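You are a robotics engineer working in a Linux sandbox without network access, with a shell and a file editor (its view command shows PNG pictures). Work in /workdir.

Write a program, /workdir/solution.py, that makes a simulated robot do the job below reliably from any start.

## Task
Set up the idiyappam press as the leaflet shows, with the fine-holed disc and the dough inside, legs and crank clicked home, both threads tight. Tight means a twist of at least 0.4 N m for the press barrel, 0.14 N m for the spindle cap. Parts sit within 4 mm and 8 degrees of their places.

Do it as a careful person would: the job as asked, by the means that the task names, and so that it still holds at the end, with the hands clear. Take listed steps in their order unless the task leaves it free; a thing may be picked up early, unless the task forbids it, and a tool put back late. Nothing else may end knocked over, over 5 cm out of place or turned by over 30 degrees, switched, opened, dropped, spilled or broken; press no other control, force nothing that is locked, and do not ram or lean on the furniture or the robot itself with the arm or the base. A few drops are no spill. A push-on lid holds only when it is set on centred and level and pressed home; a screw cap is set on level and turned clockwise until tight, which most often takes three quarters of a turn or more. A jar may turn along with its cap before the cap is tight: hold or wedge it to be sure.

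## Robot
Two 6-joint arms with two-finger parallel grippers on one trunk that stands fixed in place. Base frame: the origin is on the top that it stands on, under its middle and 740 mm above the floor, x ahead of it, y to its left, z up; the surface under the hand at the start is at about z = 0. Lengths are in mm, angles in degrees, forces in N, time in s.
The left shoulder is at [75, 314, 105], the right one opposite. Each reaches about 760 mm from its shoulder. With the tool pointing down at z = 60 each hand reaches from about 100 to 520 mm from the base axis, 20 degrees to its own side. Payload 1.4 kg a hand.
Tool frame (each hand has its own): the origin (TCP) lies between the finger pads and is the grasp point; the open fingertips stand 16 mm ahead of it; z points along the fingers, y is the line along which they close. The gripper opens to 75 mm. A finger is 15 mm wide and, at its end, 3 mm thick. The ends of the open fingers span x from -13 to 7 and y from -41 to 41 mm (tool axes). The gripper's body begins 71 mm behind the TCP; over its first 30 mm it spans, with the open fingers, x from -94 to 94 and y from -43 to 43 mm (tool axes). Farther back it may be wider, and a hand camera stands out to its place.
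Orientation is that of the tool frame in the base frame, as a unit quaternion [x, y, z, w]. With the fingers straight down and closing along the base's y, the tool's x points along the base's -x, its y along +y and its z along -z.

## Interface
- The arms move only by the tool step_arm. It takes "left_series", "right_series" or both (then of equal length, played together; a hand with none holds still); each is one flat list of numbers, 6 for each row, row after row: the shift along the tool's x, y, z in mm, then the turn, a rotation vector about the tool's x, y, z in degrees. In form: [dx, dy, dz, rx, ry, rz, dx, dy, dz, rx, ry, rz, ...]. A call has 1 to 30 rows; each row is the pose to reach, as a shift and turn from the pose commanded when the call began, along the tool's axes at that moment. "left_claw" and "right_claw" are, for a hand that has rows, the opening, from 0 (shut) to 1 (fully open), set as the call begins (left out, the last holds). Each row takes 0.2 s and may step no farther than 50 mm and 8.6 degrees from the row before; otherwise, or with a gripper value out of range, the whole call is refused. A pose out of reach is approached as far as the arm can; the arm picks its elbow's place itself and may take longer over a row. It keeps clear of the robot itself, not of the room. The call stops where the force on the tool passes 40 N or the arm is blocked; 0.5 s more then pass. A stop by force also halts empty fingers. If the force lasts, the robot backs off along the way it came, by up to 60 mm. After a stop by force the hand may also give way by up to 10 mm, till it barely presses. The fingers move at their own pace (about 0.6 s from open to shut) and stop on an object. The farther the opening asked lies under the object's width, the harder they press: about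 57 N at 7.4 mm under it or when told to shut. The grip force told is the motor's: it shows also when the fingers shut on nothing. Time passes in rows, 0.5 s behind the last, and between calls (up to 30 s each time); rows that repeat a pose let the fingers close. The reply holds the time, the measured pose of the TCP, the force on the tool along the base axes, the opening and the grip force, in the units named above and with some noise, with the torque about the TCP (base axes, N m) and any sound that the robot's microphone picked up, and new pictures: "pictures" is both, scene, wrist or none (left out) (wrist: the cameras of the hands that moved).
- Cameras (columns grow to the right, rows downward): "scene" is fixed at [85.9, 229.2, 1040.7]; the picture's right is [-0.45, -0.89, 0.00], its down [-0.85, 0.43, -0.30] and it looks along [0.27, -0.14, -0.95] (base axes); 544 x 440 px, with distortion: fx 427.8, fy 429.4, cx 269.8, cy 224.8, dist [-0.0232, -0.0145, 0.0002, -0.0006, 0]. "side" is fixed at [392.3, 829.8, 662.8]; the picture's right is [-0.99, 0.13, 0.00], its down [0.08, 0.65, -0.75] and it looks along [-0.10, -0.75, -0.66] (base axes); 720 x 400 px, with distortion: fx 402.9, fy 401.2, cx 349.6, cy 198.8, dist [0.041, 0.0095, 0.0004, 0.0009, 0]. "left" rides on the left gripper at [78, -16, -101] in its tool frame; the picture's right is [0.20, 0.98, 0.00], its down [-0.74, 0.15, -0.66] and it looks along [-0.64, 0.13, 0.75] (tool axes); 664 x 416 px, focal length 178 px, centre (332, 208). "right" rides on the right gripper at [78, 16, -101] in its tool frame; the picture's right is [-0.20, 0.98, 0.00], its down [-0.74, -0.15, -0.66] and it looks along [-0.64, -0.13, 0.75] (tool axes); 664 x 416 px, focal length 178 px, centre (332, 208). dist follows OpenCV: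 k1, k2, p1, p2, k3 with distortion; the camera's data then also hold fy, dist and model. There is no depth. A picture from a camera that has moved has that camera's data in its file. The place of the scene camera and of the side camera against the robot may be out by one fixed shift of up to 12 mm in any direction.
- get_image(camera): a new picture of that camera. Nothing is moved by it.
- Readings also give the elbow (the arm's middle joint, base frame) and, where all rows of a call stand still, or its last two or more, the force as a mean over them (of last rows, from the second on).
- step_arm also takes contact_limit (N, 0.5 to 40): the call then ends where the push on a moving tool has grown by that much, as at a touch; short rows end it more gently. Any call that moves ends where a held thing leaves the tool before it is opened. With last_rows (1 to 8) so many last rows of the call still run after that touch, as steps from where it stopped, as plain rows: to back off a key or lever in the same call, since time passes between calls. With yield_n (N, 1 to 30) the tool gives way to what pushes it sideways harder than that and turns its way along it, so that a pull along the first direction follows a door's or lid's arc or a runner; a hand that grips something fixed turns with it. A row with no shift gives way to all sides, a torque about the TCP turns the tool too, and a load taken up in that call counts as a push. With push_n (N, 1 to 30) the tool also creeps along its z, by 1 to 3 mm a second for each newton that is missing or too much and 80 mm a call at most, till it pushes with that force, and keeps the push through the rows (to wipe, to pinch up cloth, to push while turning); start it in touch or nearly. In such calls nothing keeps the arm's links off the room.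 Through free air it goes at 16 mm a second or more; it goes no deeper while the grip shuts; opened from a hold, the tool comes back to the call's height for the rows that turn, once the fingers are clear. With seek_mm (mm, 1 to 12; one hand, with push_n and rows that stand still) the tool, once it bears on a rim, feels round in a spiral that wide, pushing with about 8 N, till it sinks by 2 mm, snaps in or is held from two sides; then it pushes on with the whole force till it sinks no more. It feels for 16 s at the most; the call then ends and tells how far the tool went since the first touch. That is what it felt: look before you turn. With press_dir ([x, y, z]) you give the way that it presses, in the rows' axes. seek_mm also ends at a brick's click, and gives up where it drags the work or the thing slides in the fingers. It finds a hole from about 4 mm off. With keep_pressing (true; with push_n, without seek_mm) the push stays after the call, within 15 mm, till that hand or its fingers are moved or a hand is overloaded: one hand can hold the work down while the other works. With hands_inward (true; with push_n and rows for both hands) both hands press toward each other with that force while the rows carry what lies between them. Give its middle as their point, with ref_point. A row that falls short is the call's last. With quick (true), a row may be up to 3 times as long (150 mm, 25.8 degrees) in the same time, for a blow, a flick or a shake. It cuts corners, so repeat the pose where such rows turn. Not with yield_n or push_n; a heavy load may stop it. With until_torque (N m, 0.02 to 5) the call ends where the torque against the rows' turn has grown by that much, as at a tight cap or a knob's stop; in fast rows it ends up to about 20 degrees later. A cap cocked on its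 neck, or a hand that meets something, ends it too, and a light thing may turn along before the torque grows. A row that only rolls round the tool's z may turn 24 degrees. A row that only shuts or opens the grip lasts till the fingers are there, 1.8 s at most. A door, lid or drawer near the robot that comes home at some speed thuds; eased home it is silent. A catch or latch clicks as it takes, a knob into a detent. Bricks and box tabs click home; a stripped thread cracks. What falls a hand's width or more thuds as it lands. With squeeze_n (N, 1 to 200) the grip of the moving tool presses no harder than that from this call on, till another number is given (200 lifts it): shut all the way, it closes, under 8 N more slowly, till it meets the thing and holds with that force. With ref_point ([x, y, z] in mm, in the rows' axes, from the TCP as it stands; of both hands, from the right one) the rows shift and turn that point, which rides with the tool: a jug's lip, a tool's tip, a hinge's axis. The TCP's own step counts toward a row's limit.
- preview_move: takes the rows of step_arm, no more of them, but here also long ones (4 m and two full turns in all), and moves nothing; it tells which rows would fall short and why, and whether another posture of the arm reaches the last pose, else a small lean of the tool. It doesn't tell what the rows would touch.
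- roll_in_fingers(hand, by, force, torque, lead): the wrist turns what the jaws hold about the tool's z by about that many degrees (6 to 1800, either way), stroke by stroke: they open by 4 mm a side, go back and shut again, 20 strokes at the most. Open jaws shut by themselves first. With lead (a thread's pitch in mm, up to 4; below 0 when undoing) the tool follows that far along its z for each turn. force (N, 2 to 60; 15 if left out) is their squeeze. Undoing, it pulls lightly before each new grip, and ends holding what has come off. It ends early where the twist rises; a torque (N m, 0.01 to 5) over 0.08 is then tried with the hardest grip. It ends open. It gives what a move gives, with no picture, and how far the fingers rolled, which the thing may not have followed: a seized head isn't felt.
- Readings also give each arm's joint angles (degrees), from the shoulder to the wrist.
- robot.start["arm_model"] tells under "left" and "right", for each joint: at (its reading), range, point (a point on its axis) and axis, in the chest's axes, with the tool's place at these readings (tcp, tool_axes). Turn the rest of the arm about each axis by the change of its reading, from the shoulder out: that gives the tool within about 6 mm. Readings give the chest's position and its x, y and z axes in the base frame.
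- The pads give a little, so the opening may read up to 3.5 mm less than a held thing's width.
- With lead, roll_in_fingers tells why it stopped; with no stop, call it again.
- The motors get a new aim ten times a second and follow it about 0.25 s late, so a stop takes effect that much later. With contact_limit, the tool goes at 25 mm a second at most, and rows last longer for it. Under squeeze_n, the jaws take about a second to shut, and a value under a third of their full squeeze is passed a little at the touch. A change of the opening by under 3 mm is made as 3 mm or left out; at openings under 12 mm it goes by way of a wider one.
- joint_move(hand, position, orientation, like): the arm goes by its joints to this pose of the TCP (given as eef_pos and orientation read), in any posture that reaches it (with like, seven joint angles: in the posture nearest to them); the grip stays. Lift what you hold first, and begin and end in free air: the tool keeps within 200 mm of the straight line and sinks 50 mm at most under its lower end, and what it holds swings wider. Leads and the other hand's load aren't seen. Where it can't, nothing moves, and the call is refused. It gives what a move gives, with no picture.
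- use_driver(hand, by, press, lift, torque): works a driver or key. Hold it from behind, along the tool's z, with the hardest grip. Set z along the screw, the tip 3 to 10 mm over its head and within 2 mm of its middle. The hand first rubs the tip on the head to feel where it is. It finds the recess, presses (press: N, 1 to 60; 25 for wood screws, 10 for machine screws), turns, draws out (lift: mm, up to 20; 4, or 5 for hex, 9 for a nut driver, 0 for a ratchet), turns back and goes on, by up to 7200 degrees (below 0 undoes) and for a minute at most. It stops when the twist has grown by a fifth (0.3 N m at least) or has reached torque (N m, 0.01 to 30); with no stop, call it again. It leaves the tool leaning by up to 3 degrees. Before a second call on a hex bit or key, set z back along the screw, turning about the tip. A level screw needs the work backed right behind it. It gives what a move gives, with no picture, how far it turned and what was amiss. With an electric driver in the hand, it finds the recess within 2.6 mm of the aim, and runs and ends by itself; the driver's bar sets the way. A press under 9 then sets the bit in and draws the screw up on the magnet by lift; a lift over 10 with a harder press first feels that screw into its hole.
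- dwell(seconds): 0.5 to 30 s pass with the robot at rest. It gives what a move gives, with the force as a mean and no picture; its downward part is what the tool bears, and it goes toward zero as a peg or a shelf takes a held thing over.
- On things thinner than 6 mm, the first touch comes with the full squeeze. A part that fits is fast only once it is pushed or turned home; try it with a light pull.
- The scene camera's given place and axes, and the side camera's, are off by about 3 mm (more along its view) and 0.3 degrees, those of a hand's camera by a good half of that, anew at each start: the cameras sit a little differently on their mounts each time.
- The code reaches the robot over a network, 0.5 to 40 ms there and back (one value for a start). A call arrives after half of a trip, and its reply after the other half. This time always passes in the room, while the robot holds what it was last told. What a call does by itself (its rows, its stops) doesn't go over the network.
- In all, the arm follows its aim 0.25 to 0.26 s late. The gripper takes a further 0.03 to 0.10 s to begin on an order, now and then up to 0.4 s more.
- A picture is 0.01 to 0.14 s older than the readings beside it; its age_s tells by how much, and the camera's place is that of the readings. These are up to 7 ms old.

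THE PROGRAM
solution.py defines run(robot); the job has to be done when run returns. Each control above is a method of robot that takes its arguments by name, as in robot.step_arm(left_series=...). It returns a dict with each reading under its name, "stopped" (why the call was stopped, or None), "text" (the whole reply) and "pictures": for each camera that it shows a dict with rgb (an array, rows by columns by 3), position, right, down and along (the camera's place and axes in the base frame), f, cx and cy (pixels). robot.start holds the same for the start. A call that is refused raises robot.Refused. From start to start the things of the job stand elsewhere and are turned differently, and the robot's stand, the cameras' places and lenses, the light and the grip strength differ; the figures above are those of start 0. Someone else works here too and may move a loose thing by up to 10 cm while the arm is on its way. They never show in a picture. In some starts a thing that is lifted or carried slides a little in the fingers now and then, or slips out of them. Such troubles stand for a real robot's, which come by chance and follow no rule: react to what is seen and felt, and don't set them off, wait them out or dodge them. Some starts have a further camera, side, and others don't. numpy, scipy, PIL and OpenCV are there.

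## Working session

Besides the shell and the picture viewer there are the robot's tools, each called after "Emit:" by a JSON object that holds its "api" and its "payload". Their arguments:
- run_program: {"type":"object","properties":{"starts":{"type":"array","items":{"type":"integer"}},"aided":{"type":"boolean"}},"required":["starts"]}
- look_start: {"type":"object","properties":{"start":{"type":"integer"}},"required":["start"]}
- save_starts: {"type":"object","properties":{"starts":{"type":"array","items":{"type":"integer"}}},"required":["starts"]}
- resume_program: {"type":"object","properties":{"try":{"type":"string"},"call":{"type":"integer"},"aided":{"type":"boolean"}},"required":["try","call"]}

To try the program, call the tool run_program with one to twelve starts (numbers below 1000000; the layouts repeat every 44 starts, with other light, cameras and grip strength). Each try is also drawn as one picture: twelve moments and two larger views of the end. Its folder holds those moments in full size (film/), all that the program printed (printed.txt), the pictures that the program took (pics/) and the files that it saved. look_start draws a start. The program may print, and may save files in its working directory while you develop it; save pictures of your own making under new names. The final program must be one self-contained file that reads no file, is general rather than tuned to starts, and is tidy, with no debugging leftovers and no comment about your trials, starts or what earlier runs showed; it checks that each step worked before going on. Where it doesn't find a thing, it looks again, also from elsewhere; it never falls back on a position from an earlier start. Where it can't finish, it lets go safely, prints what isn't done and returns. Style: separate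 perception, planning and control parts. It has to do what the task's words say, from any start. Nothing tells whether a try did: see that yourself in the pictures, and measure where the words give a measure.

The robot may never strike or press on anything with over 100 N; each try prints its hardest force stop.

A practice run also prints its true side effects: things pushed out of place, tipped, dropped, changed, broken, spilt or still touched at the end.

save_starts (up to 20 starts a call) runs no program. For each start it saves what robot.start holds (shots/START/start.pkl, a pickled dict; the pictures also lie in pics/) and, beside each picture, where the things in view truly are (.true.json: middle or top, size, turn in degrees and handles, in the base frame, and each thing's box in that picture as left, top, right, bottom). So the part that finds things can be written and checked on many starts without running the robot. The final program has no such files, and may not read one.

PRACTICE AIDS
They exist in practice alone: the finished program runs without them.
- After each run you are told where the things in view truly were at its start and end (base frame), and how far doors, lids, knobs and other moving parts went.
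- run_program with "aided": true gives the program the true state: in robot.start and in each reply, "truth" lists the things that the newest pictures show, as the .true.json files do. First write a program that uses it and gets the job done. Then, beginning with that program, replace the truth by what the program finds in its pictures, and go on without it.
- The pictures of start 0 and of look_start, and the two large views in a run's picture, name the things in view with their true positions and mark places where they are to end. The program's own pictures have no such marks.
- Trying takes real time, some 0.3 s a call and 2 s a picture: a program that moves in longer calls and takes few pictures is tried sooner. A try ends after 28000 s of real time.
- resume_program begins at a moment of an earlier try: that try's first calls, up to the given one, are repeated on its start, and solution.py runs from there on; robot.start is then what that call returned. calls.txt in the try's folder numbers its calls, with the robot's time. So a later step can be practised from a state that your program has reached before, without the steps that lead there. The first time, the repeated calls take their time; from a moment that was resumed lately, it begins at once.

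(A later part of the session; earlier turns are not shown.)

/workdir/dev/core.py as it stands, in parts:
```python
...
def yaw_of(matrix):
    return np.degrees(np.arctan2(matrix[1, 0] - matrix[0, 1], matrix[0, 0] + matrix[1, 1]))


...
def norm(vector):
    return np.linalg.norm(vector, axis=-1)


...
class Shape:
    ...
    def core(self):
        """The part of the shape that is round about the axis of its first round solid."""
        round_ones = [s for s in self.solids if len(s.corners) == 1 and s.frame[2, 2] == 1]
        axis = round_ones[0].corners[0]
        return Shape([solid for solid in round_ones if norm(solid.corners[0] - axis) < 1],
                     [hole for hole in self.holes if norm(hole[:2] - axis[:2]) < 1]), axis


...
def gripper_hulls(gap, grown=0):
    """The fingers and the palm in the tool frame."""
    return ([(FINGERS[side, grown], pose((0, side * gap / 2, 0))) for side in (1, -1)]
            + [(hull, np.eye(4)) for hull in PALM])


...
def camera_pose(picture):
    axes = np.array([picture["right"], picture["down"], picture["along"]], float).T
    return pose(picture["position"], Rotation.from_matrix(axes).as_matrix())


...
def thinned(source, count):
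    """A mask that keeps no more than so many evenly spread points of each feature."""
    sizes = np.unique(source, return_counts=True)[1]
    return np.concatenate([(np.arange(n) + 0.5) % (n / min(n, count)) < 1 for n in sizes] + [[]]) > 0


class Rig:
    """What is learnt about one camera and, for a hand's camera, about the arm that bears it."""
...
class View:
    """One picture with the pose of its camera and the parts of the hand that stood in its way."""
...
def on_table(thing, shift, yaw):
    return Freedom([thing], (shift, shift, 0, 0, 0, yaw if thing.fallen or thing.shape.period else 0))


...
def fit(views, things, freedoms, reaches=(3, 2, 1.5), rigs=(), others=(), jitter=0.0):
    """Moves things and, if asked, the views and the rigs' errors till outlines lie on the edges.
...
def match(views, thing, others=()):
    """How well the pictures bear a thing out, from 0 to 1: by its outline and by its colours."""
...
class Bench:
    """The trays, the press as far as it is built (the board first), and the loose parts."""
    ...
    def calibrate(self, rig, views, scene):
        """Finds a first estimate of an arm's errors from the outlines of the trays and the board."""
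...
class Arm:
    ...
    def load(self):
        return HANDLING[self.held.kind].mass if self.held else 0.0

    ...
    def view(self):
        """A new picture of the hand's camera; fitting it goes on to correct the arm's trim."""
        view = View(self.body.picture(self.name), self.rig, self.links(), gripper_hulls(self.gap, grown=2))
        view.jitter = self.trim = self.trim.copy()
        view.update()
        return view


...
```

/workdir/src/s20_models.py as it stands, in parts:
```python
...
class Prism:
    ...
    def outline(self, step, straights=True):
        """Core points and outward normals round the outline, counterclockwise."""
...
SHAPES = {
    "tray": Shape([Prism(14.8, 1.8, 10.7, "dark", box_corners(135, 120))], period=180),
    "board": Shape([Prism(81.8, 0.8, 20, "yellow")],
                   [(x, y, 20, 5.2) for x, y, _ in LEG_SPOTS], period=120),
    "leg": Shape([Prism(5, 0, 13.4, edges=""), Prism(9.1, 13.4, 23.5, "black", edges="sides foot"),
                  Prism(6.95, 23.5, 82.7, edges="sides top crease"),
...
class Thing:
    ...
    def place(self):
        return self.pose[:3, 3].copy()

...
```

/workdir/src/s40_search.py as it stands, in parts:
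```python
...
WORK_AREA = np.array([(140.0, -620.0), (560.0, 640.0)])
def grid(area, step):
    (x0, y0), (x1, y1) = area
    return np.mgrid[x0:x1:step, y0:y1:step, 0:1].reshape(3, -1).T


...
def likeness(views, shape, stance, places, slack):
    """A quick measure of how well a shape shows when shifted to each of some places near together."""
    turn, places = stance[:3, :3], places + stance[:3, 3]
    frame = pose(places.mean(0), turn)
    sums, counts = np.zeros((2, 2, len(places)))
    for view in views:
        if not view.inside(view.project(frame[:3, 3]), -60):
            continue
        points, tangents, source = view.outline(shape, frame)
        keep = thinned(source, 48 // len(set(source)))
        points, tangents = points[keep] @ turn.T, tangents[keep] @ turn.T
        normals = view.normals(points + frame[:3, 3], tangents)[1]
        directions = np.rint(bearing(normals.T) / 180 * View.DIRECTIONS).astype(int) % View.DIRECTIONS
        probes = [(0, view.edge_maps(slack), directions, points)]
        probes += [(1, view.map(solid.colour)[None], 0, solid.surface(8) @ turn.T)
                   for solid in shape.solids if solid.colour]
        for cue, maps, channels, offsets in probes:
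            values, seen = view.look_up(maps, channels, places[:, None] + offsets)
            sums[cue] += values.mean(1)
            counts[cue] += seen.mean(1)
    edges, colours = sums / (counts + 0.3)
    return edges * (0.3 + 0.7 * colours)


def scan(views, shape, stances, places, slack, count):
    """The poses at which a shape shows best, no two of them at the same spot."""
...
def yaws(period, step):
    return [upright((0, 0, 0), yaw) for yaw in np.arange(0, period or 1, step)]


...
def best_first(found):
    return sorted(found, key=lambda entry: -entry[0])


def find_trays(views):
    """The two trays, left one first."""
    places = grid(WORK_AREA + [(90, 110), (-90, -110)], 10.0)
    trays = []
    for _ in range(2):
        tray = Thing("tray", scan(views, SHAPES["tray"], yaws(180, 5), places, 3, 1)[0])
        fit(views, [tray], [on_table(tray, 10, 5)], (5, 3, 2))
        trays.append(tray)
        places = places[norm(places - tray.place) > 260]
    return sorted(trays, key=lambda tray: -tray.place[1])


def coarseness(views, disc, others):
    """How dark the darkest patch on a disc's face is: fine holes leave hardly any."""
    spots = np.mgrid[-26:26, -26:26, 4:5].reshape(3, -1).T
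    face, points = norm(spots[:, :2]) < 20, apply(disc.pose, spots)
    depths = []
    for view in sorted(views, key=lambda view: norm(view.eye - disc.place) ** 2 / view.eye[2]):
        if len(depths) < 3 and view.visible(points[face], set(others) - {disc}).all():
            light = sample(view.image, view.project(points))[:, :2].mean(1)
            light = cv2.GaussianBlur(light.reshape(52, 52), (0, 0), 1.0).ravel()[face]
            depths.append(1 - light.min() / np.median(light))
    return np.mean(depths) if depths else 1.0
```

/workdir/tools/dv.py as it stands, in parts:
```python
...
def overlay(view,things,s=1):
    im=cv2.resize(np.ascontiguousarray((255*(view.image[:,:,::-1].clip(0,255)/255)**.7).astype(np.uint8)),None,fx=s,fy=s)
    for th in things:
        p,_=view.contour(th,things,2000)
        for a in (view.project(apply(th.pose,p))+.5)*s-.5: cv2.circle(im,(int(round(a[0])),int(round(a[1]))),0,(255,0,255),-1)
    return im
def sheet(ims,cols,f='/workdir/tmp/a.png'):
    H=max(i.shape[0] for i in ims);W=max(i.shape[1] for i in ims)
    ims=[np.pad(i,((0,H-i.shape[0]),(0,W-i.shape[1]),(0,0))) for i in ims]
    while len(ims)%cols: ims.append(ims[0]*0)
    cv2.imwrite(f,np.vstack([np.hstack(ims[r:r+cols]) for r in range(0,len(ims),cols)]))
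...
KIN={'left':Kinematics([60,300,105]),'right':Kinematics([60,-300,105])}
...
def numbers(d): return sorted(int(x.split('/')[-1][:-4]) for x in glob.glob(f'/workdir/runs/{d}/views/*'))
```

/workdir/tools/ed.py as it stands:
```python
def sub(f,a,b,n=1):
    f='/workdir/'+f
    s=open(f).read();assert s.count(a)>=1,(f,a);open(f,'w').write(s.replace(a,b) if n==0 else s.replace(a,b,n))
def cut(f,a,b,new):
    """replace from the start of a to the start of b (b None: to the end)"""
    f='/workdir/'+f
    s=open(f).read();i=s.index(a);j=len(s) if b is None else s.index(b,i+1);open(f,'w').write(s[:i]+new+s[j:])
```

```bash
cd /workdir; ls runs | tail -20; ls runs/026_start52; head -c 2500 runs/026_start52/out.txt; echo; cat dev/wrap.py
```

```text
024_start14
024_start15
024_start16
024_start17
025_start15
025_start16
025_start44
025_start45
025_start46
025_start47
025_start48
025_start49
026_start50
026_start51
026_start52
026_start53
026_start54
026_start55
026_start56
026_start57
calls.txt
fail.pkl
film
film.png
out.txt
pics
printed.txt
rec.pkl
solution.py
step0.pkl
step1.pkl
step2.pkl
step3.pkl
step4.pkl
step5.pkl
step6.pkl
step7.pkl
step8.pkl
step9.pkl
stock475.pkl
stock519.pkl
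views
   1  > ['head pan, tilt: [13.4, 58.0]']
   2  > ['head pan, tilt: [13.4, 58.0]']
   2  travel left [112.7 547.7 230.4] 78 22 gap 75.0
   3  > ['head pan, tilt: [13.4, 58.0]']
   4  > ['head pan, tilt: [13.4, 58.0]']
   4  travel right [ 112.7 -547.7  230.4] -78 22 gap 75.0
   6  > ['head pan, tilt: [13.4, 58.0]']
   6  travel left [310.1 477.5 165. ] -34 28 gap 75.0
   8  > ['head pan, tilt: [13.4, 58.0]']
   8  travel left [260.9 370.9 230. ] 19 24 gap 75.0
  10  > ['head pan, tilt: [13.4, 58.0]']
  10  travel left [388.8 337.4 165. ] 66 14 gap 75.0
  12  > ['head pan, tilt: [13.4, 58.0]']
  12  travel left [288.3 297.1 165. ] -1 28 gap 75.0
  14  > ['head pan, tilt: [13.4, 58.0]']
  14  travel left [345.1 203.4 165. ] -80 12 gap 75.0
  16  > ['head pan, tilt: [13.4, 58.0]']
  16  travel left [261.9 222.5 230. ] -21 22 gap 75.0
  18  > ['head pan, tilt: [13.4, 58.0]']
  18  travel left [300.2  76.  165. ] 25 28 gap 75.0
  20  > ['head pan, tilt: [13.4, 58.0]']
  20  travel left [238.5  49.7 230. ] -55 20 gap 75.0
  22  > ['head pan, tilt: [13.4, 58.0]']
  22  travel left [230.5  21.5 165. ] -59 28 gap 75.0
  24  > ['head pan, tilt: [13.4, 58.0]']
  24  travel left [ 296.8 -139.9  165. ] -62 28 gap 75.0
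  26  > ['head pan, tilt: [13.4, 58.0]']
  26  travel left [112.7 547.7 230.4] 78 22 gap 75.0
  27  > ['head pan, tilt: [13.4, 58.0]']
  27  travel right [ 348.  -364.1  165. ] 57 28 gap 75.0
  29  > ['head pan, tilt: [13.4, 58.0]']
  29  travel right [ 289.3 -271.   165. ] 7 28 gap 75.0
  31  > ['head pan, tilt: [13.4, 58.0]']
  31  travel right [ 347.  -219.6  165. ] 16 6 gap 75.0
  33  > ['head pan, tilt: [13.4, 58.0]']
  33  travel right [ 289.6 -218.3  165. ] 83 12 gap 75.0
  35  > ['head pan, tilt: [13.4, 58.0]']
  35  travel right [ 352.1 -111.4  165. ] -27 16 gap 75.0
  37  > ['head pan, tilt: [13.4, 58.0]']
  37  travel right [220.7 -84.1 165. ] 53 28 gap 75.0
  39  > ['head pan, tilt: [13.4, 58.0]']
  39  travel right [316.2  69.4 165. ] 55 18 gap 75.0
  41  > ['head pan, tilt: [13.4, 58.0]']
  41  travel right [238.2 -94.8 165. ] -23 28 gap 75.0
  43  > ['head pan, tilt: [13.4, 58.0]']
  43  travel right [290.3  74.4 165. ] 58 28 gap 75.0
  45  > ['head pan, tilt: [13.4, 58.0]']
  45  travel right [225.6 116.2 165. ] 11 30 gap 75.0
  47  > ['head pan, tilt: [13.4, 58.0]']
  47  travel right [ 112.7 -547.7  230.4] -78 22 gap 75.0
  47  !!! SETBACK a hand's pictures do not agree with the scene camera's
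  48  > ['head pan, tilt: [13.4, 58.0]']
  48
# ---------------- development wrapper (never part of the final file) ----------------
import os, pickle, time, traceback, sys, json
np.set_printoptions(precision=1, suppress=True, linewidth=220)
NAMES={'round press board':'board','noodle dish':'dish','three-cornered bracket':'bracket','rice dough roll':'dough','brass piston':'piston','press leg':'leg','press barrel':'barrel','spindle cap':'cap','press crank':'crank','dark tray':'tray','fine-holed disc':'disc','slotted disc':'disc','star-holed disc':'disc'}
class D: n=0;truth=[];job=None;depth=0;clock=0;views=0;rec=None
def say(*a):
    with open('out.txt','a') as f: print(f'{D.n:4d}','  '*D.depth,*[round(float(x),2) if isinstance(x,(float,np.floating)) else x for x in a],file=f)
def true_place(t):
    k=NAMES[t['name']];P=upright([*t['centre'][:2],t['foot_top_z'][0]],t['yaw'])
    return (P@pose([{'barrel':-21.5,'crank':-27}.get(k,0),-15.5*(k=='bracket'),0]))[:3,3]
def vs(th):
    c=[t for t in D.truth if NAMES.get(t['name'])==th.kind]
    if not c: return f'{th.kind}@{th.place}'
    t=min(c,key=lambda t:norm(true_place(t)-th.place))
    return f"{th.kind}@{th.place} err{th.place-true_place(t)} yaw{wrap(yaw_of(th.pose)-t['yaw'],th.shape.period or 1e-3):.1f} tilt {lean_of(th.pose):.1f}/{t.get('tilt')}"
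class Proxy:
    def __init__(s,robot): s._r=robot;s.start=robot.start;s.Refused=robot.Refused
    def __getattr__(s,name):
        def f(**kw):
            D.n+=1
            try: r=getattr(s._r,name)(**kw)
            except s.Refused as e: say('REFUSED',name,e);raise
            if r.get('truth') and name=='get_image': D.truth=r['truth']
            D.clock=r.get('clock',D.clock)
            ex=[l for l in r['text'].split('\n') if not l.startswith(('left_','right_','chest','clock')) and 'joints allow' not in l]
            if name!='get_image' and ex: say('>',ex)
            pickle.dump((D.n,name,kw,{k:v for k,v in r.items() if k not in('pictures','text')}),D.rec);D.rec.flush()
            return r
        return f
def hook(cls,name,before=None,after=None,nest=False):
    g=getattr(cls,name) if cls else globals()[name]
    def f(*a,**k):
        if before: before(*a,**k)
        D.depth+=nest
        try: r=g(*a,**k)
        finally: D.depth-=nest
        if after: after(r,*a,**k)
        return r
    setattr(cls,name,f) if cls else globals().__setitem__(name,f)
def snap(f,extra=None):
    j=D.job;r=j.body.robot;j.body.robot=None
    pickle.dump((D.n,j,extra),open(f,'wb'));j.body.robot=r
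def saved_view(v,arm):
    j=D.job;os.makedirs('views',exist_ok=True)
    things=[(t.kind,t.pose) for t in j.bench.things] if j.bench else []
    pickle.dump(dict(n=D.n,arm=arm.name,links=arm.links(),trim=arm.trim,gap=arm.gap,mount=arm.rig.mount,errors=arm.rig.errors,tints=arm.rig.table_tints,things=things,press=[t in j.bench.press for t in j.bench.things] if j.bench else [],held=(j.bench.things.index(arm.held),arm.taken) if arm.held else None,truth=D.truth,f=v.focal,c=v.centre,dist=v.dist),open(f'views/{D.n}.pkl','wb'))
hook(Arm,'view',after=saved_view)
hook(Arm,'approach',after=lambda r,a,T,p=TIP,*x,**k:say('approach z',apply(T,p)[2],'miss',apply(a.tool,p)-apply(T,p),rotvec(a.tool[:3,:3]@T[:3,:3].T),'F',a.force,'gap',a.gap))
hook(Arm,'press',after=lambda r,a,T,F,*x,**k:say('press',F,'hd',heading_of(T[-1]),'lag',wrap(heading_of(a.tool)-heading_of(T[-1])),'miss',apply(a.tool,TIP)-apply(T[-1],TIP),'z',(a.tool@a.grip)[2,3] if a.held else apply(a.tool,TIP)[2],'F',a.force,'M',a.torque[2],'gap',a.gap))
hook(Arm,'set_fingers',after=lambda r,a,g,*x,**k:say('fingers',g,'->',a.gap))
hook(Job,'travel',after=lambda r,j,a,T,*x,**k:say('travel',a.name,apply(T,TIP),round(heading_of(T)),round(tilt_of(T)),'gap',a.gap))
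hook(Bench,'sight',after=lambda r,b,v,S,*x:say('sight_press' if S[0].kind=='board' else 'sight_part',r,vs(S[0]),*(('|',vs(S[-1])) if len(S)>1 else ()),'trim',v.jitter*10))
hook(Bench,'sight_fitted',after=lambda r,b,v,p,*x:say('sight_fitted',r,vs(p),'off',p.place-b.seat_of(p)[:3,3]))
hook(None,'sight_held',after=lambda r,v,k,g:say('sight_held',*[x for q,h in r for x in (q,(v.tool@h-v.tool@g)[:3,3],rotvec(v.tool@h@inverse(v.tool@g)))]))
def slide(r,j,a,*x):
    t=[t for t in D.truth if NAMES.get(t['name'])==a.held.kind];b=[t for t in D.truth if t['name']=='round press board']
    if not t or not b: return
    t=min(t,key=lambda t:norm(true_place(t)-a.held.place));off=j.bench.board.place-true_place(b[0]);P=a.tool@a.taken
    mid=np.array((0,0,47*(a.held.kind=='leg')));e=rot([0,0,heading_of(a.tool)]).T@(true_place(t)+off+mid-apply(P,mid))
    G=a.tool@a.grip;say('TRUE-taken',e,'tilt',t['tilt'],lean_of(P),'TRUE-grip',rot([0,0,heading_of(a.tool)]).T@(true_place(t)+off+mid-apply(G,mid)),lean_of(G))
    if norm(e)>(7 if a.held.kind=='dish' else 4.5): print('SLID?',D.n,a.held.kind,e,t['tilt'])
hook(Job,'sight_both',after=slide)
hook(Job,'survey',after=lambda r,j:[say('found',vs(t)) for t in j.bench.things]+[say(a.name,a.rig.errors) for a in j.arms]+[say('cpu',time.process_time())])
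def begin(j,kind):
    n=len(j.bench.press)-1+len(j.tight);say('=== STEP',n,kind,'clock',D.clock,'cpu',time.process_time())
    if not os.path.exists(f'step{n}.pkl'): snap(f'step{n}.pkl')
hook(Job,'fit_part',before=begin);hook(Job,'screw',before=begin)
hook(Job,'put_down',before=lambda j,a,e:say('PUT DOWN',e[:3,3],lean_of(e)))
def stock(j,c):
    D.before={id(t):t for t in j.bench.things};say('LOOK AGAIN',c)
def stocked(r,j,c):
    j.body.scene();say('stock cpu',time.process_time(),'missing',{k:j.bench.missing(k) for k in KIT if j.bench.missing(k)})
    for t in j.bench.things:
        if id(t) not in D.before or t.kind=='board': say('NEW',vs(t))
    for t in D.truth:
        if t.get('tilt',0)>5 and t['name'] in NAMES: say('TIPPED',t['name'],t['centre'],t['tilt'],t['foot_top_z']);print('TIPPED',D.n,t['name'],t['centre'],t['tilt'])
hook(Job,'look_again',before=stock,after=stocked)
hook(Bench,'take_stock',before=lambda b,V:pickle.dump((b,V,D.truth),open(f'stock{D.n}.pkl','wb')))
_init=Setback.__init__
def _setback(s,*a): Exception.__init__(s,*a);say('!!! SETBACK',*a)
Setback.__init__=_setback
_work=Job.work
def work(j):
    try: _work(j);say('END clock',D.clock,'cpu',time.process_time())
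    except Exception: say(traceback.format_exc());snap('fail.pkl');raise
Job.work=work
_run,_Job=run,Job
def run(robot):
    D.rec=open('rec.pkl','wb');p=Proxy(robot)
    sys.modules['__main__'].__dict__.update({k:v for k,v in globals().items() if isinstance(v,type)})
    import types;m=types.ModuleType(Job.__module__);m.__dict__.update(globals());sys.modules[Job.__module__]=m
    init=Job.__init__
    def new(j,r):
        D.job=j
        if os.path.exists('/workdir/dev/resume.json') and 'scene' not in robot.start.get('pictures',{}):
            d,first=json.load(open('/workdir/dev/resume.json'))
            D.n,old,_=pickle.load(open(f'/workdir/runs/{d}/step{first}.pkl','rb'));j.__dict__.update(old.__dict__);j.body.robot=r
        else: init(j,r)
    Job.__init__=new
    try: _run(p)
    finally: Job.__init__=init
```

```bash
cd /workdir; cat tmp/l1.py; cat tmp/l2.py; cat dev/drop.py; cat tools/ed.py; cat tools/build.py
```

```text
import sys;sys.path.insert(0,'tools')
from dv import *
import core,types
class U(pickle.Unpickler):
    def find_class(s,m,n): return getattr(core,n) if hasattr(core,n) and m.split('.')[0] not in('numpy','collections','builtins') else super().find_class(m,n)
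def load(f): return U(open(f,'rb')).load()
def tr(t): return f"{t['name']} {t['centre']} tilt {t['tilt']} yaw {t['yaw']} {t['foot_top_z']}"
if __name__=='__main__':
    b,V,T=load(sys.argv[1]);kind=sys.argv[2];t0=time.time()
    oc=Bench.candidates
    import core
    bf=core.best_first
    def best_first(f):
        r=bf(f);print([(round(q,2),t.place.round(),round(lean_of(t.pose))) for q,t in r[:5]]);return r
    core.best_first=best_first
    b.take_stock(V);print(time.time()-t0,[tr(t) for t in T if NAMES.get(t['name'])==kind])
    P=[t for t in b.loose if t.kind==kind]
    if P:
        p=min(P,key=lambda t:not t.fallen);X=p.skin().mean(0);W=sorted([v for v in V if v.visible(X[None],b.without(p))[0]],key=lambda v:norm(v.eye-X))[:4]
        sheet([crop(v,X,50,3,[p],b.things) for v in W],4)
import sys;sys.path.insert(0,'tmp')
from l1 import *
import warnings
rng=np.random.default_rng(int(sys.argv[1]))
STEP={'leg':1,'barrel':6,'dough':8,'piston':9,'cap':10,'crank':12}
for kind in sys.argv[2:]:
  for s in (15,16,44,45,46,48,49):
    n,j,_=load(f'runs/025_start{s}/step{STEP[kind]}.pkl');b=j.bench
    p=min((t for t in b.loose if t.kind==kind),key=lambda t:t.place[0]);a,g=p.place,b.board.place;f=FALLS[kind];out=[]
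    for trial in range(2):
        F=np.vstack(b.floors(6.0));sp=Space(b.without(p),999)
        while True:
            X=a+(g-a)*rng.uniform(0,.9)+rng.normal(size=3)*50;X=F[norm((F-X)[:,:2]).argmin()]
            p.pose=shifted(resting(kind,rng.uniform(0,360),f.lean,rng.choice(f.rolls)),X)
            if sp.clearance(p.pose,Thing(kind,np.eye(4)).hulls(),X[2]+.5)>0 and not any(p.overlaps(o) for o in b.without(p)): break
        t0=time.time();o=f'({X[0]:.0f},{X[1]-g[1]:.0f},{X[2]:.0f})'
        for k in range(2):
            try: gr,end=plan_righting(j.arms,b,p)
            except Setback: o+=' NONE'+('!' if fallen_grasps(j.arms,Space(b.without(p),b.extent(0)[1,0]),p,(0,-12,12),f.heights) else '');break
            T=end@inverse(p.pose)@gr.tool(p.place);o+=f' {gr.arm.name[0]}{gr.tilt}>{tilt_of(T):.0f}@({end[0,3]:.0f},{end[1,3]-g[1]:.0f})'
            p.pose=end
            if lean_of(end)<60: break
        out.append(o+f' {time.time()-t0:.0f}s')
    print(kind,s,' | '.join(out),flush=True)
# ---------------- practice only: drops parts on purpose to exercise the recovery ----------------
_set_in=Job.set_in
def set_in(j,arm,heading):
    if not hasattr(D,'drops'):
        D.rng=np.random.default_rng(int(abs(j.bench.board.place[1])*1000)%100000)
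        D.drops=set(D.rng.choice(DROP_KINDS,DROP_COUNT,replace=False))
    kind=arm.held.kind
    if kind in D.drops:
        D.drops.remove(kind);how=HANDLING[kind]
        tool=j.aim_in(arm,heading,how.entry+ABOVE_ENTRY)
        corners=route(arm,j.space(arm),hand_hulls(arm.gap)+Thing(kind,arm.grip).hulls(),arm.aim,arm.aim_for(tool))
        aims=[arm.aim]
        for c in corners: aims+=arm.between(aims[-1],c,28)
        k=0 if D.rng.random()<DROP_EARLY else int(D.rng.uniform(.1,.85)*len(aims))
        if k: arm.play(aims[1:k+1])
        at=(arm.tool@arm.grip)[:3,3];say('DROP',kind,at);print('DROP',D.n,kind,at)
        arm.held=None
        arm.play((aims[k+1:k+4] if k else [])+[aims[min(k+3,len(aims)-1)] if k else arm.aim]*4,min(arm.gap+12,75))
        raise Stopped('dropped on purpose')
    return _set_in(j,arm,heading)
Job.set_in=set_in
DROP_KINDS=['leg','leg','dish','bracket','disc','barrel','dough','piston','cap','crank'];DROP_COUNT=3;DROP_EARLY=.3
def sub(f,a,b,n=1):
    f='/workdir/'+f
    s=open(f).read();assert s.count(a)>=1,(f,a);open(f,'w').write(s.replace(a,b) if n==0 else s.replace(a,b,n))
def cut(f,a,b,new):
    """replace from the start of a to the start of b (b None: to the end)"""
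    f='/workdir/'+f
    s=open(f).read();i=s.index(a);j=len(s) if b is None else s.index(b,i+1);open(f,'w').write(s[:i]+new+s[j:])
import glob,sys
src='\n\n'.join(open(f).read() for f in sorted(glob.glob('/workdir/src/s*.py')))
open('/workdir/dev/core.py','w').write(src)
if len(sys.argv)>1:
    extra='' if sys.argv[1]=='final' else ''.join('\n\n'+open(f).read() for f in sys.argv[1:])
    open('/workdir/solution.py','w').write(src+extra)
```

```bash
cd /workdir; cat tools/dv.py; cat tmp/kit2.py; ls runs/026_start52/pics | head -50; grep -l "do not agree" runs/*/out.txt; grep -l "head pan" runs/*/out.txt
```

```text
"""dev helpers on top of core"""
import sys,pickle,json,glob,time
sys.path.insert(0,'/workdir/dev');sys.path.insert(0,'/workdir/tools')
from core import *
np.set_printoptions(precision=2,suppress=True,linewidth=200)
NAMES={'round press board':'board','noodle dish':'dish','three-cornered bracket':'bracket','rice dough roll':'dough','brass piston':'piston','press leg':'leg','press barrel':'barrel','spindle cap':'cap','press crank':'crank','dark tray':'tray','fine-holed disc':'disc','slotted disc':'disc','star-holed disc':'disc'}
def from_truth(T):
    out=[]
    for t in T:
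        if t['name'] not in NAMES: continue
        k=NAMES[t['name']];P=upright([*t['centre'][:2],t['foot_top_z'][0]],t['yaw'])
        P=P@pose([{'barrel':-21.5,'crank':-27}.get(k,0),-15.5*(k=='bracket'),0])
        th=Thing(k,P);th.name=t['name'];out.append(th)
    return out
def virtual(view,X,half=60,s=6,things=(),others=(),gamma=.7,up=UP):
    c=view.eye;X=np.array(X,float);z=X-c;D=norm(z);z=z/D
    x=np.cross(z,up);x/=norm(x);y=np.cross(z,x)
    n=int(half*s);g=(np.arange(2*n)-n)/s;u,v=np.meshgrid(g,g)
    im=sample(view.image,view.project(X+u[...,None]*x+v[...,None]*y),cv2.INTER_CUBIC)[:,:,::-1]
    im=np.ascontiguousarray((255*(im.clip(0,255)/255)**gamma).astype(np.uint8))
    for th in things:
        p,_=view.contour(th,[*things,*others],2000);w=apply(th.pose,p)-c
        for a in np.c_[w@x,w@y]/(w@z)[:,None]*D*s+n: cv2.circle(im,(int(round(a[0])),int(round(a[1]))),1 if s>3 else 0,(255,0,255),-1)
    return im
def overlay(view,things,s=1):
    im=cv2.resize(np.ascontiguousarray((255*(view.image[:,:,::-1].clip(0,255)/255)**.7).astype(np.uint8)),None,fx=s,fy=s)
    for th in things:
        p,_=view.contour(th,things,2000)
        for a in (view.project(apply(th.pose,p))+.5)*s-.5: cv2.circle(im,(int(round(a[0])),int(round(a[1]))),0,(255,0,255),-1)
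    return im
def sheet(ims,cols,f='/workdir/tmp/a.png'):
    H=max(i.shape[0] for i in ims);W=max(i.shape[1] for i in ims)
    ims=[np.pad(i,((0,H-i.shape[0]),(0,W-i.shape[1]),(0,0))) for i in ims]
    while len(ims)%cols: ims.append(ims[0]*0)
    cv2.imwrite(f,np.vstack([np.hstack(ims[r:r+cols]) for r in range(0,len(ims),cols)]))
def label(im,t): cv2.putText(im,str(t),(4,14),0,.45,(0,0,255));return im
KIN={'left':Kinematics([60,300,105]),'right':Kinematics([60,-300,105])}
def oldviews(run,lenses,tags=None):
    import kin
    log,pics=pickle.load(open(run+'/log.pkl','rb'));V=[]
    for p in pics:
        h=p['cam']
        if h not in KIN or (tags and p['tag'] not in tags): continue
        st=p['state'];K=KIN[h];T=pose(st[h+'_eef_pos'],Rotation.from_quat(st[h+'_orientation']).as_matrix())
        if h not in lenses: lenses[h]=Rig(inverse(T)@camera_pose(p),K)
        L=lenses[h];q=(K.joints(T)+kin.canon(h,st[h+'_joint angles']))/2
        drag=np.tanh((kin.ik(h,*p['cmd'][h])-q)/.15)
        v=View(p,L,q+L.bend(q,drag));v.own_hulls=gripper_hulls(np.eye(4),st[h+'_finger_gap']);v.h=h;v.tag=p['tag'];V.append(v)
    return V
def survey(s,run='020'):
    D=pickle.load(open(f'/workdir/runs/{run}_start{s}/survey.pkl','rb'));V=[];T=[];rigs={}
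    for d in D:
        if d['h']=='scene': v=View(d['pic'],Rig(camera_pose(d['pic'])))
        else:
            if d['h'] not in rigs: rigs[d['h']]=Rig(d['rig'].mount,KIN[d['h']])
            v=View(d['pic'],rigs[d['h']],d['links'],gripper_hulls(d['gap'],2))
        v.h=d['h'];v.gap=d.get('gap');V.append(v)
        for t in d['truth']:
            if not any(o['name']==t['name'] and o['centre']==t['centre'] for o in T): T.append(t)
    return V,rigs,from_truth(T)
def loadview(d,n):
    """rebuild a hand's view of a run, with the things as they were believed before the fit"""
    s=pickle.load(open(f'/workdir/runs/{d}/views/{n}.pkl','rb'))
    num=lambda x:int(x.split('/')[-1].split('_')[0].split('.')[0])
    P=sorted([x for h in('left','right') for x in glob.glob(f"/workdir/runs/{d}/pics/*_{h}.png")],key=num);N=sorted(map(num,glob.glob(f'/workdir/runs/{d}/views/*')))
    f=P[N.index(n)-len(N)]
    pic=dict(rgb=cv2.imread(f)[:,:,::-1],f=s['f'][0],fy=s['f'][1],cx=s['c'][0]+.5,cy=s['c'][1]+.5,dist=s['dist'])
    rig=Rig(s['mount'],KIN[s['arm']]);rig.errors[:]=s['errors'];rig.table_tints=s['tints']
    v=View(pic,rig,s['links'],gripper_hulls(s['gap'],2));v.jitter=s['trim'].copy();v.update()
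    T=[Thing(k,p.copy()) for k,p in s['things']];B=Bench.__new__(Bench)
    B.trays=[t for t in T if t.kind=='tray'];B.press=[t for t,p in zip(T,s['press']) if p];B.loose=[t for t in T if t not in B.trays+B.press];B.spares=[]
    v.bench=B;v.held=None;v.truth=s['truth'];v.gap=s['gap'];v.n=n
    if s['held']: v.held=T[s['held'][0]];v.grip=s['held'][1].copy();v.held.pose=v.tool@v.grip
    return v
def crop(v,X,half=70,s=4,things=(),others=(),gamma=.7):
    c=v.project(np.array(X,float)).round().astype(int);g=(np.arange(2*half*s)+.5)/s-half-.5
    px=np.stack(np.meshgrid(g+c[0],g+c[1]),-1)
    im=np.ascontiguousarray((255*(sample(v.image,px,cv2.INTER_CUBIC)[:,:,::-1].clip(0,255)/255)**gamma).astype(np.uint8))
    for th in things:
        p,_=v.contour(th,[*things,*others],2000)
        for a in (v.project(apply(th.pose,p))-c+half+.5)*s-.5: cv2.circle(im,(int(round(a[0])),int(round(a[1]))),1,(255,0,255),-1)
    return im
def true_place(t):
    k=NAMES[t['name']];P=upright([*t['centre'][:2],t['foot_top_z'][0]],t['yaw'])
    return (P@pose([{'barrel':-21.5,'crank':-27}.get(k,0),-15.5*(k=='bracket'),0]))[:3,3]
def true_of(v,th):
    c=[t for t in v.truth if NAMES.get(t['name'])==th.kind]
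    return min(c,key=lambda t:norm(true_place(t)-th.place)) if c else None
def numbers(d): return sorted(int(x.split('/')[-1][:-4]) for x in glob.glob(f'/workdir/runs/{d}/views/*'))
import sys;sys.path.insert(0,'tools')
from dv import *
for s in sys.argv[1:]:
    V,rigs,T,things=pickle.load(open(f'tmp/f{s}.pkl','rb'));H=[v for v in V if v.joints is not None];[v.maps.clear() for v in V]
    B=Bench.__new__(Bench);B.trays=[t for t in things if t.kind=='tray'];B.press=[t for t in things if t.kind=='board'];B.loose=[];B.spares=[]
    t0=time.time();B.find_kit(H)
    print(s,round(time.time()-t0),{k:B.missing(k) for k in KIT if B.missing(k)},len(B.spares),[(t.kind[:3],round(match(H,t,B.things),2),round(min(norm(t.place-l.place) for l in things if l.kind==t.kind),1)) for t in B.loose+B.spares])
000_left.json
000_left.png
000_right.json
000_right.png
000_scene.json
000_scene.png
000_side.json
000_side.png
006_scene.json
006_scene.png
009_left.json
009_left.png
011_left.json
011_left.png
014_left.json
014_left.png
016_left.json
016_left.png
019_left.json
019_left.png
021_left.json
021_left.png
024_left.json
024_left.png
026_left.json
026_left.png
028_left.json
028_left.png
031_left.json
031_left.png
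036_right.json
036_right.png
038_right.json
038_right.png
040_right.json
040_right.png
043_right.json
043_right.png
045_right.json
045_right.png
048_right.json
048_right.png
050_right.json
050_right.png
053_right.json
053_right.png
055_right.json
055_right.png
058_right.json
058_right.png
runs/026_start52/out.txt
runs/026_start52/out.txt
```

```bash
cd /workdir; export OMP_NUM_THREADS=1; cat runs/026_start52/pics/000_scene.json; echo; cat runs/026_start52/pics/006_scene.json; echo; python - <<'E'
import sys;sys.path.insert(0,'tools')
from dv import *
d='runs/026_start52/pics/'
P=['006_scene']+[f'{n:03d}_right' for n in (36,38,40,43,45,48,50,53)]
sheet([cv2.resize(cv2.imread(d+p+'.png'),(440,290)) for p in P],3)
E
grep -n "right \[" runs/026_start52/out.txt | grep -v travel | head; grep -n "left \[" runs/026_start52/out.txt | grep -v travel | head -3
```

```text
{"position": [-86.7, 17.4, 620.8], "right": [0.231, -0.9729, 0.0], "down": [-0.8251, -0.1959, -0.53], "along": [0.5157, 0.1224, -0.848], "f": 279.2, "cx": 269.8, "cy": 224.8, "fy": 280.3, "dist": [-0.0232, -0.0145, 0.0002, -0.0006, 0], "model": "radial", "age_s": 0.103}
{"position": [-86.7, 17.4, 620.8], "right": [0.231, -0.9729, 0.0], "down": [-0.8251, -0.1959, -0.53], "along": [0.5157, 0.1224, -0.848], "f": 279.2, "cx": 269.8, "cy": 224.8, "fy": 280.3, "dist": [-0.0232, -0.0145, 0.0002, -0.0006, 0], "model": "radial", "age_s": 0.118}
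121:  96  right [ -0.7  -0.2  -0.4  -3.5  -3.8  -0.6  -0.   -0.1  -0.9   0.1  -0.   -0.  -20.7   1.6   0.5   0.1  -0.3  -0. ]
120:  96  left [ 0.2  0.2  1.2  2.6  0.1 -1.1  0.1 -3.   1.9 -0.   0.   0.  10.2  9.4  0.6 -0.1 -1.1  0. ]
```

View /workdir/tmp/a.png

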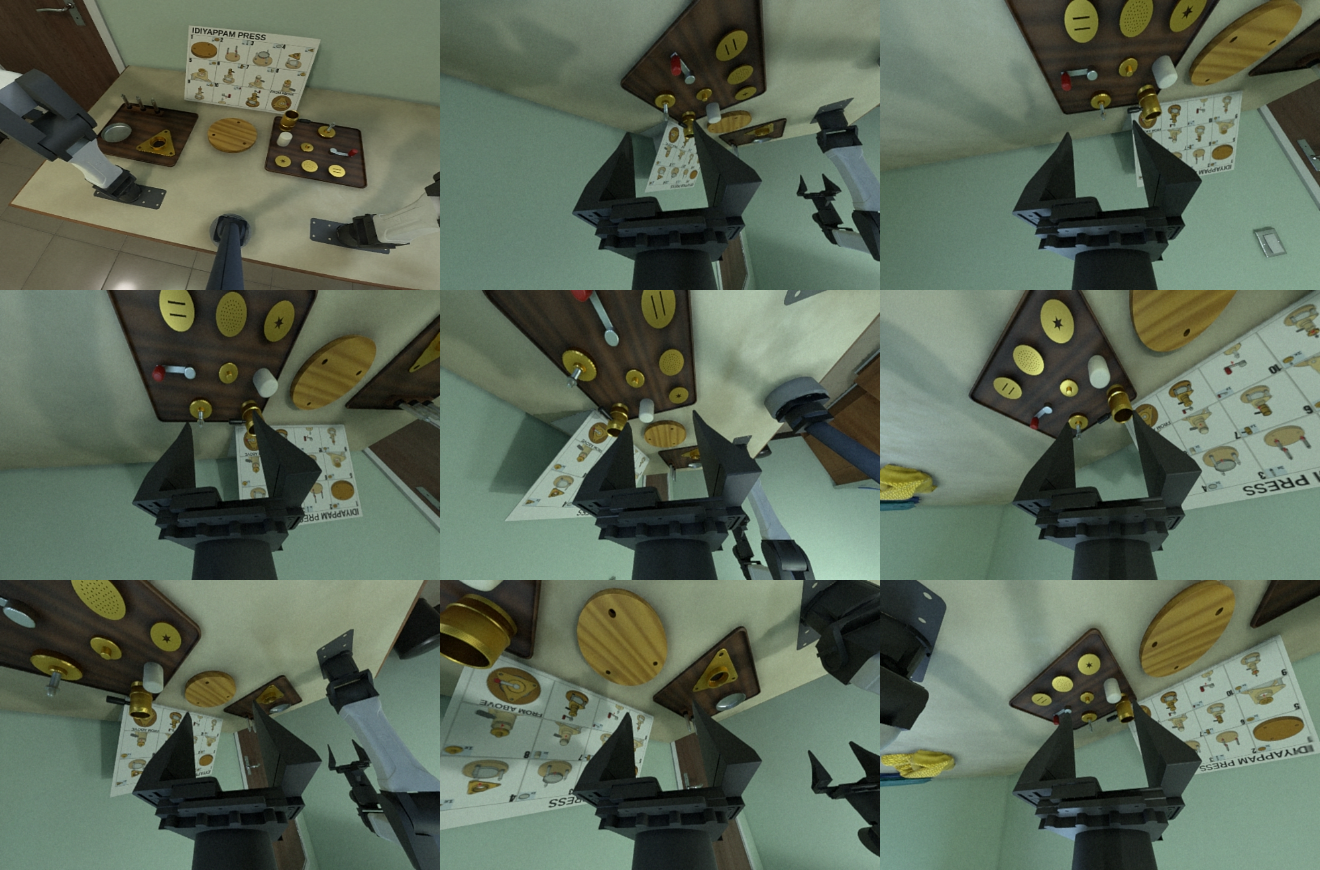

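```bash
cd /workdir; export OMP_NUM_THREADS=1; python tools/build.py; cat > tmp/c1.py <<'E'
import sys;sys.path.insert(0,'tools')
from dv import *
import core,os
def first_survey(d):
    num=lambda x:int(x.split('/')[-1].split('_')[0].split('.')[0])
    P=[x for x in sorted([x for h in('left','right') for x in glob.glob(f"/workdir/runs/{d}/pics/*_{h}.png")],key=num) if num(x)>0]
    N=numbers(d);V={'left':[],'right':[]};rigs={}
    for n,f in list(zip(N,P))[:20]:
        s=pickle.load(open(f'/workdir/runs/{d}/views/{n}.pkl','rb'));assert s['arm'] in f
        pic=dict(rgb=cv2.imread(f)[:,:,::-1],f=s['f'][0],fy=s['f'][1],cx=s['c'][0]+.5,cy=s['c'][1]+.5,dist=s['dist'])
        rig=rigs.setdefault(s['arm'],Rig(s['mount'],KIN[s['arm']]))
        V[s['arm']].append(View(pic,rig,s['links'],gripper_hulls(s['gap'],2)));T=s['truth']
    f=[x for x in sorted(glob.glob(f'/workdir/runs/{d}/pics/*_scene.png'),key=num) if num(x)>0][0]
    pic=json.load(open(f[:-3]+'json'));pic['rgb']=cv2.imread(f)[:,:,::-1]
    return View(pic,Rig(camera_pose(pic))),V,rigs
if __name__=='__main__':
    scene,V,rigs=first_survey(sys.argv[1])
    b=Bench(scene);print([(t.kind,t.place,round(yaw_of(t.pose),1),round(match([scene],t),2)) for t in b.things],scene.rig.errors[6:12])
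    om=core.match
    def m(v,t,o=()):
        r=om(v,t,o);print(round(r,2),end=' ');return r
    core.match=m
    for h in V:
        try: b.calibrate(rigs[h],V[h],scene)
        except Setback as e: print(e)
        print(h,rigs[h].errors)
    sheet([overlay(scene,b.things,1)]+[overlay(v,b.things) for v in V['right'][1:6]],2)
E
python tmp/c1.py 026_start52; grep found runs/026_start52/out.txt | head -3; grep -m3 -i "tray\|board" runs/026_start52/printed.txt
```

```text
[('tray', array([311.89, 365.3 ,  -0.  ]), np.float64(89.0), 0.62), ('tray', array([ 342.81, -214.07,    0.  ]), np.float64(-1.1), 0.33), ('board', array([358.53,  75.39,  -0.  ]), np.float64(-99.6), 0.79)] [ 0.14  1.33 -1.33  0.12 -0.02  0.01]
0.4 0.28 0.28 0.44 0.23 0.26 0.68 0.26 0.69 left [ 0.16  0.15  1.35  2.48  0.16 -0.84  0.45 -0.7   0.52 -0.   -0.07 -0.08  9.05 10.41 -2.81  0.04 -1.33  0.  ]
0.52 0.36 0.21 0.25 0.27 0.16 0.17 0.25 0.13 0.48 0.29 0.26 0.35 0.31 0.22 0.51 0.29 0.33 0.47 0.39 0.18 a hand's pictures do not agree with the scene camera's
right [ -1.15   0.01  -0.81  -3.26  -4.48  -1.25   4.46  -1.    -0.97  -0.21  -0.02  -0.16 -16.58 -30.15  -1.69   0.56   0.03  -0.  ]
  96  found tray@[311.7 364.5   0. ] err[-5.3  8.5  0. ] yaw-0.1 tilt 0.0/0
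  96  found tray@[ 343.3 -214.7    0. ] err[-19.7  -4.7   0. ] yaw89.8 tilt 0.0/0
  96  found board@[359.2  74.5  -0. ] err[-4.8  7.5 -0. ] yaw0.5 tilt 0.0/0
```

View /workdir/tmp/a.png

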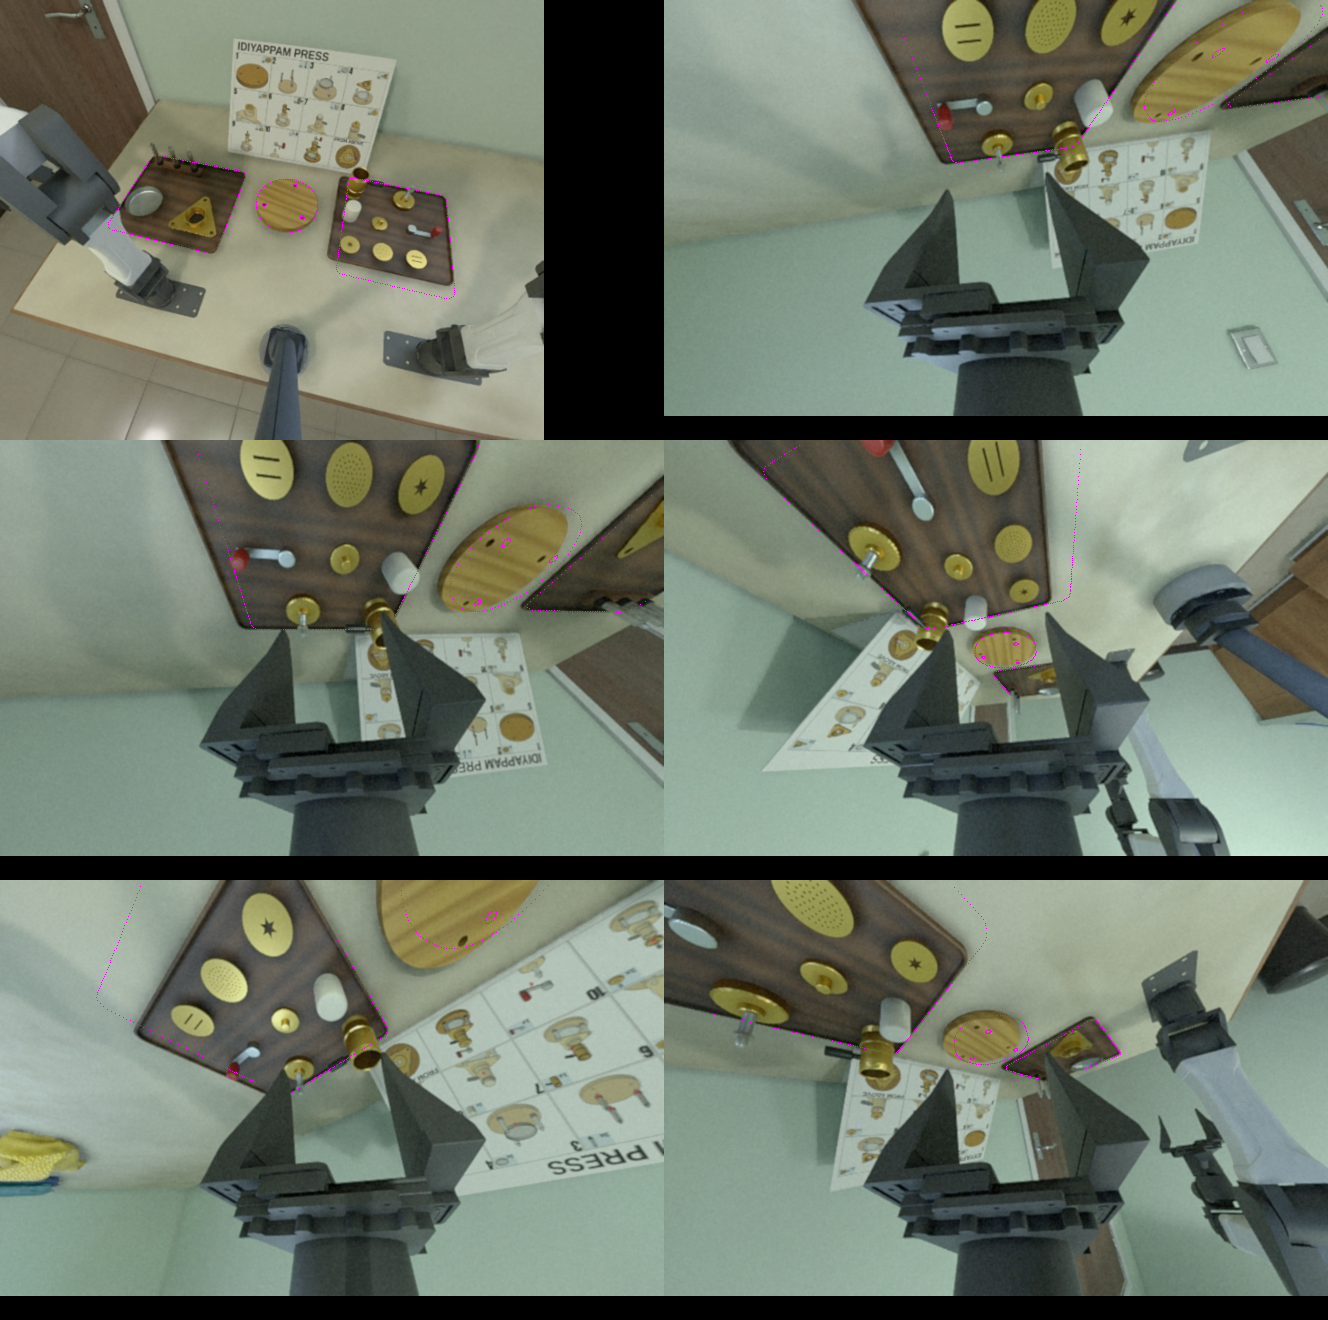

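```bash
cd /workdir; export OMP_NUM_THREADS=1; python - <<'E'
import sys;sys.path.insert(0,'tools')
from ed import *
cut('src/s40_search.py','def find_trays','def coarseness','''def find_trays(views):
    """The two trays, left one first; being nearly square, each is tried turned both ways."""
    places = grid(WORK_AREA + [(90, 110), (-90, -110)], 10.0)
    trays = []
    for _ in range(2):
        found = []
        for spot in scan(views, SHAPES["tray"], yaws(180, 5), places, 3, 3):
            for turn in yaws(180, 90):
                tray = Thing("tray", spot @ turn)
                fit(views, [tray], [on_table(tray, 15, 5)], (12, 6, 3, 2))
                found.append((match(views, tray), tray))
        trays.append(best_first(found)[0][1])
        places = places[norm(places - trays[-1].place) > 260]
    return sorted(trays, key=lambda tray: -tray.place[1])


''')
sub('src/s40_search.py','''        points, tangents, source = view.outline(shape, frame)
        keep = thinned(source, 48 // len(set(source)))''','''        points, tangents, source = view.outline(shape, frame)
        if not len(points):
            continue
        keep = thinned(source, 48 // len(set(source)))''')
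E
python tools/build.py; python tmp/c1.py 026_start52; ls shots
```

```text
[('tray', array([311.24, 365.74,  -0.  ]), np.float64(89.0), 0.61), ('tray', array([ 359.23, -201.86,   -0.  ]), np.float64(88.9), 0.59), ('board', array([358.62,  75.47,  -0.  ]), np.float64(-99.5), 0.79)] [-1.68 -1.33 -3.93 -0.09  0.11 -0.07]
0.71 0.53 0.78 left [ 0.19  0.27  0.87  2.84  0.14 -0.99 -0.02 -1.89  1.55 -0.    0.03  0.02  9.18 10.91 -2.13 -0.11 -1.14  0.  ]
0.4 0.24 0.19 0.18 0.18 0.15 0.15 0.14 0.13 0.38 0.27 0.28 0.41 0.24 0.21 0.72 0.57 0.82 right [ -0.66   0.04   0.05  -4.16  -3.77  -0.56  -0.01   0.72  -2.47  -0.1    0.02   0.01 -21.68   1.47   2.33  -0.02  -0.48  -0.  ]
0
1
10
11
12
13
14
15
16
17
18
19
2
3
4
5
6
7
8
9
```

Emit:
{"api": "save_starts", "payload": {"starts": [58,59,60,61,62,63,88,89,90,91,92,93,94,95,96,97,98,99,100,101]}}

```text
shots/58: start.pkl, pics/000_scene.true.json, pics/000_right.true.json, pics/000_left.true.json, pics/000_side.true.json
shots/59: start.pkl, pics/000_scene.true.json, pics/000_right.true.json, pics/000_left.true.json, pics/000_side.true.json
shots/60: start.pkl, pics/000_scene.true.json, pics/000_right.true.json, pics/000_left.true.json, pics/000_side.true.json
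shots/61: start.pkl, pics/000_scene.true.json, pics/000_right.true.json, pics/000_left.true.json, pics/000_side.true.json
shots/62: start.pkl, pics/000_scene.true.json, pics/000_right.true.json, pics/000_left.true.json, pics/000_side.true.json
shots/63: start.pkl, pics/000_scene.true.json, pics/000_right.true.json, pics/000_left.true.json, pics/000_side.true.json
shots/88: start.pkl, pics/000_scene.true.json, pics/000_right.true.json, pics/000_left.true.json, pics/000_side.true.json
shots/89: start.pkl, pics/000_scene.true.json, pics/000_right.true.json, pics/000_left.true.json, pics/000_side.true.json
shots/90: start.pkl, pics/000_scene.true.json, pics/000_right.true.json, pics/000_left.true.json, pics/000_side.true.json
shots/91: start.pkl, pics/000_scene.true.json, pics/000_right.true.json, pics/000_left.true.json, pics/000_side.true.json
shots/92: start.pkl, pics/000_scene.true.json, pics/000_right.true.json, pics/000_left.true.json, pics/000_side.true.json
shots/93: start.pkl, pics/000_scene.true.json, pics/000_right.true.json, pics/000_left.true.json, pics/000_side.true.json
shots/94: start.pkl, pics/000_scene.true.json, pics/000_right.true.json, pics/000_left.true.json, pics/000_side.true.json
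shots/95: start.pkl, pics/000_scene.true.json, pics/000_right.true.json, pics/000_left.true.json, pics/000_side.true.json
shots/96: start.pkl, pics/000_scene.true.json, pics/000_right.true.json, pics/000_left.true.json, pics/000_side.true.json
shots/97: start.pkl, pics/000_scene.true.json, pics/000_right.true.json, pics/000_left.true.json, pics/000_side.true.json
shots/98: start.pkl, pics/000_scene.true.json, pics/000_right.true.json, pics/000_left.true.json, pics/000_side.true.json
shots/99: start.pkl, pics/000_scene.true.json, pics/000_right.true.json, pics/000_left.true.json, pics/000_side.true.json
shots/100: start.pkl, pics/000_scene.true.json, pics/000_right.true.json, pics/000_left.true.json, pics/000_side.true.json
shots/101: start.pkl, pics/000_scene.true.json, pics/000_right.true.json, pics/000_left.true.json, pics/000_side.true.json
```

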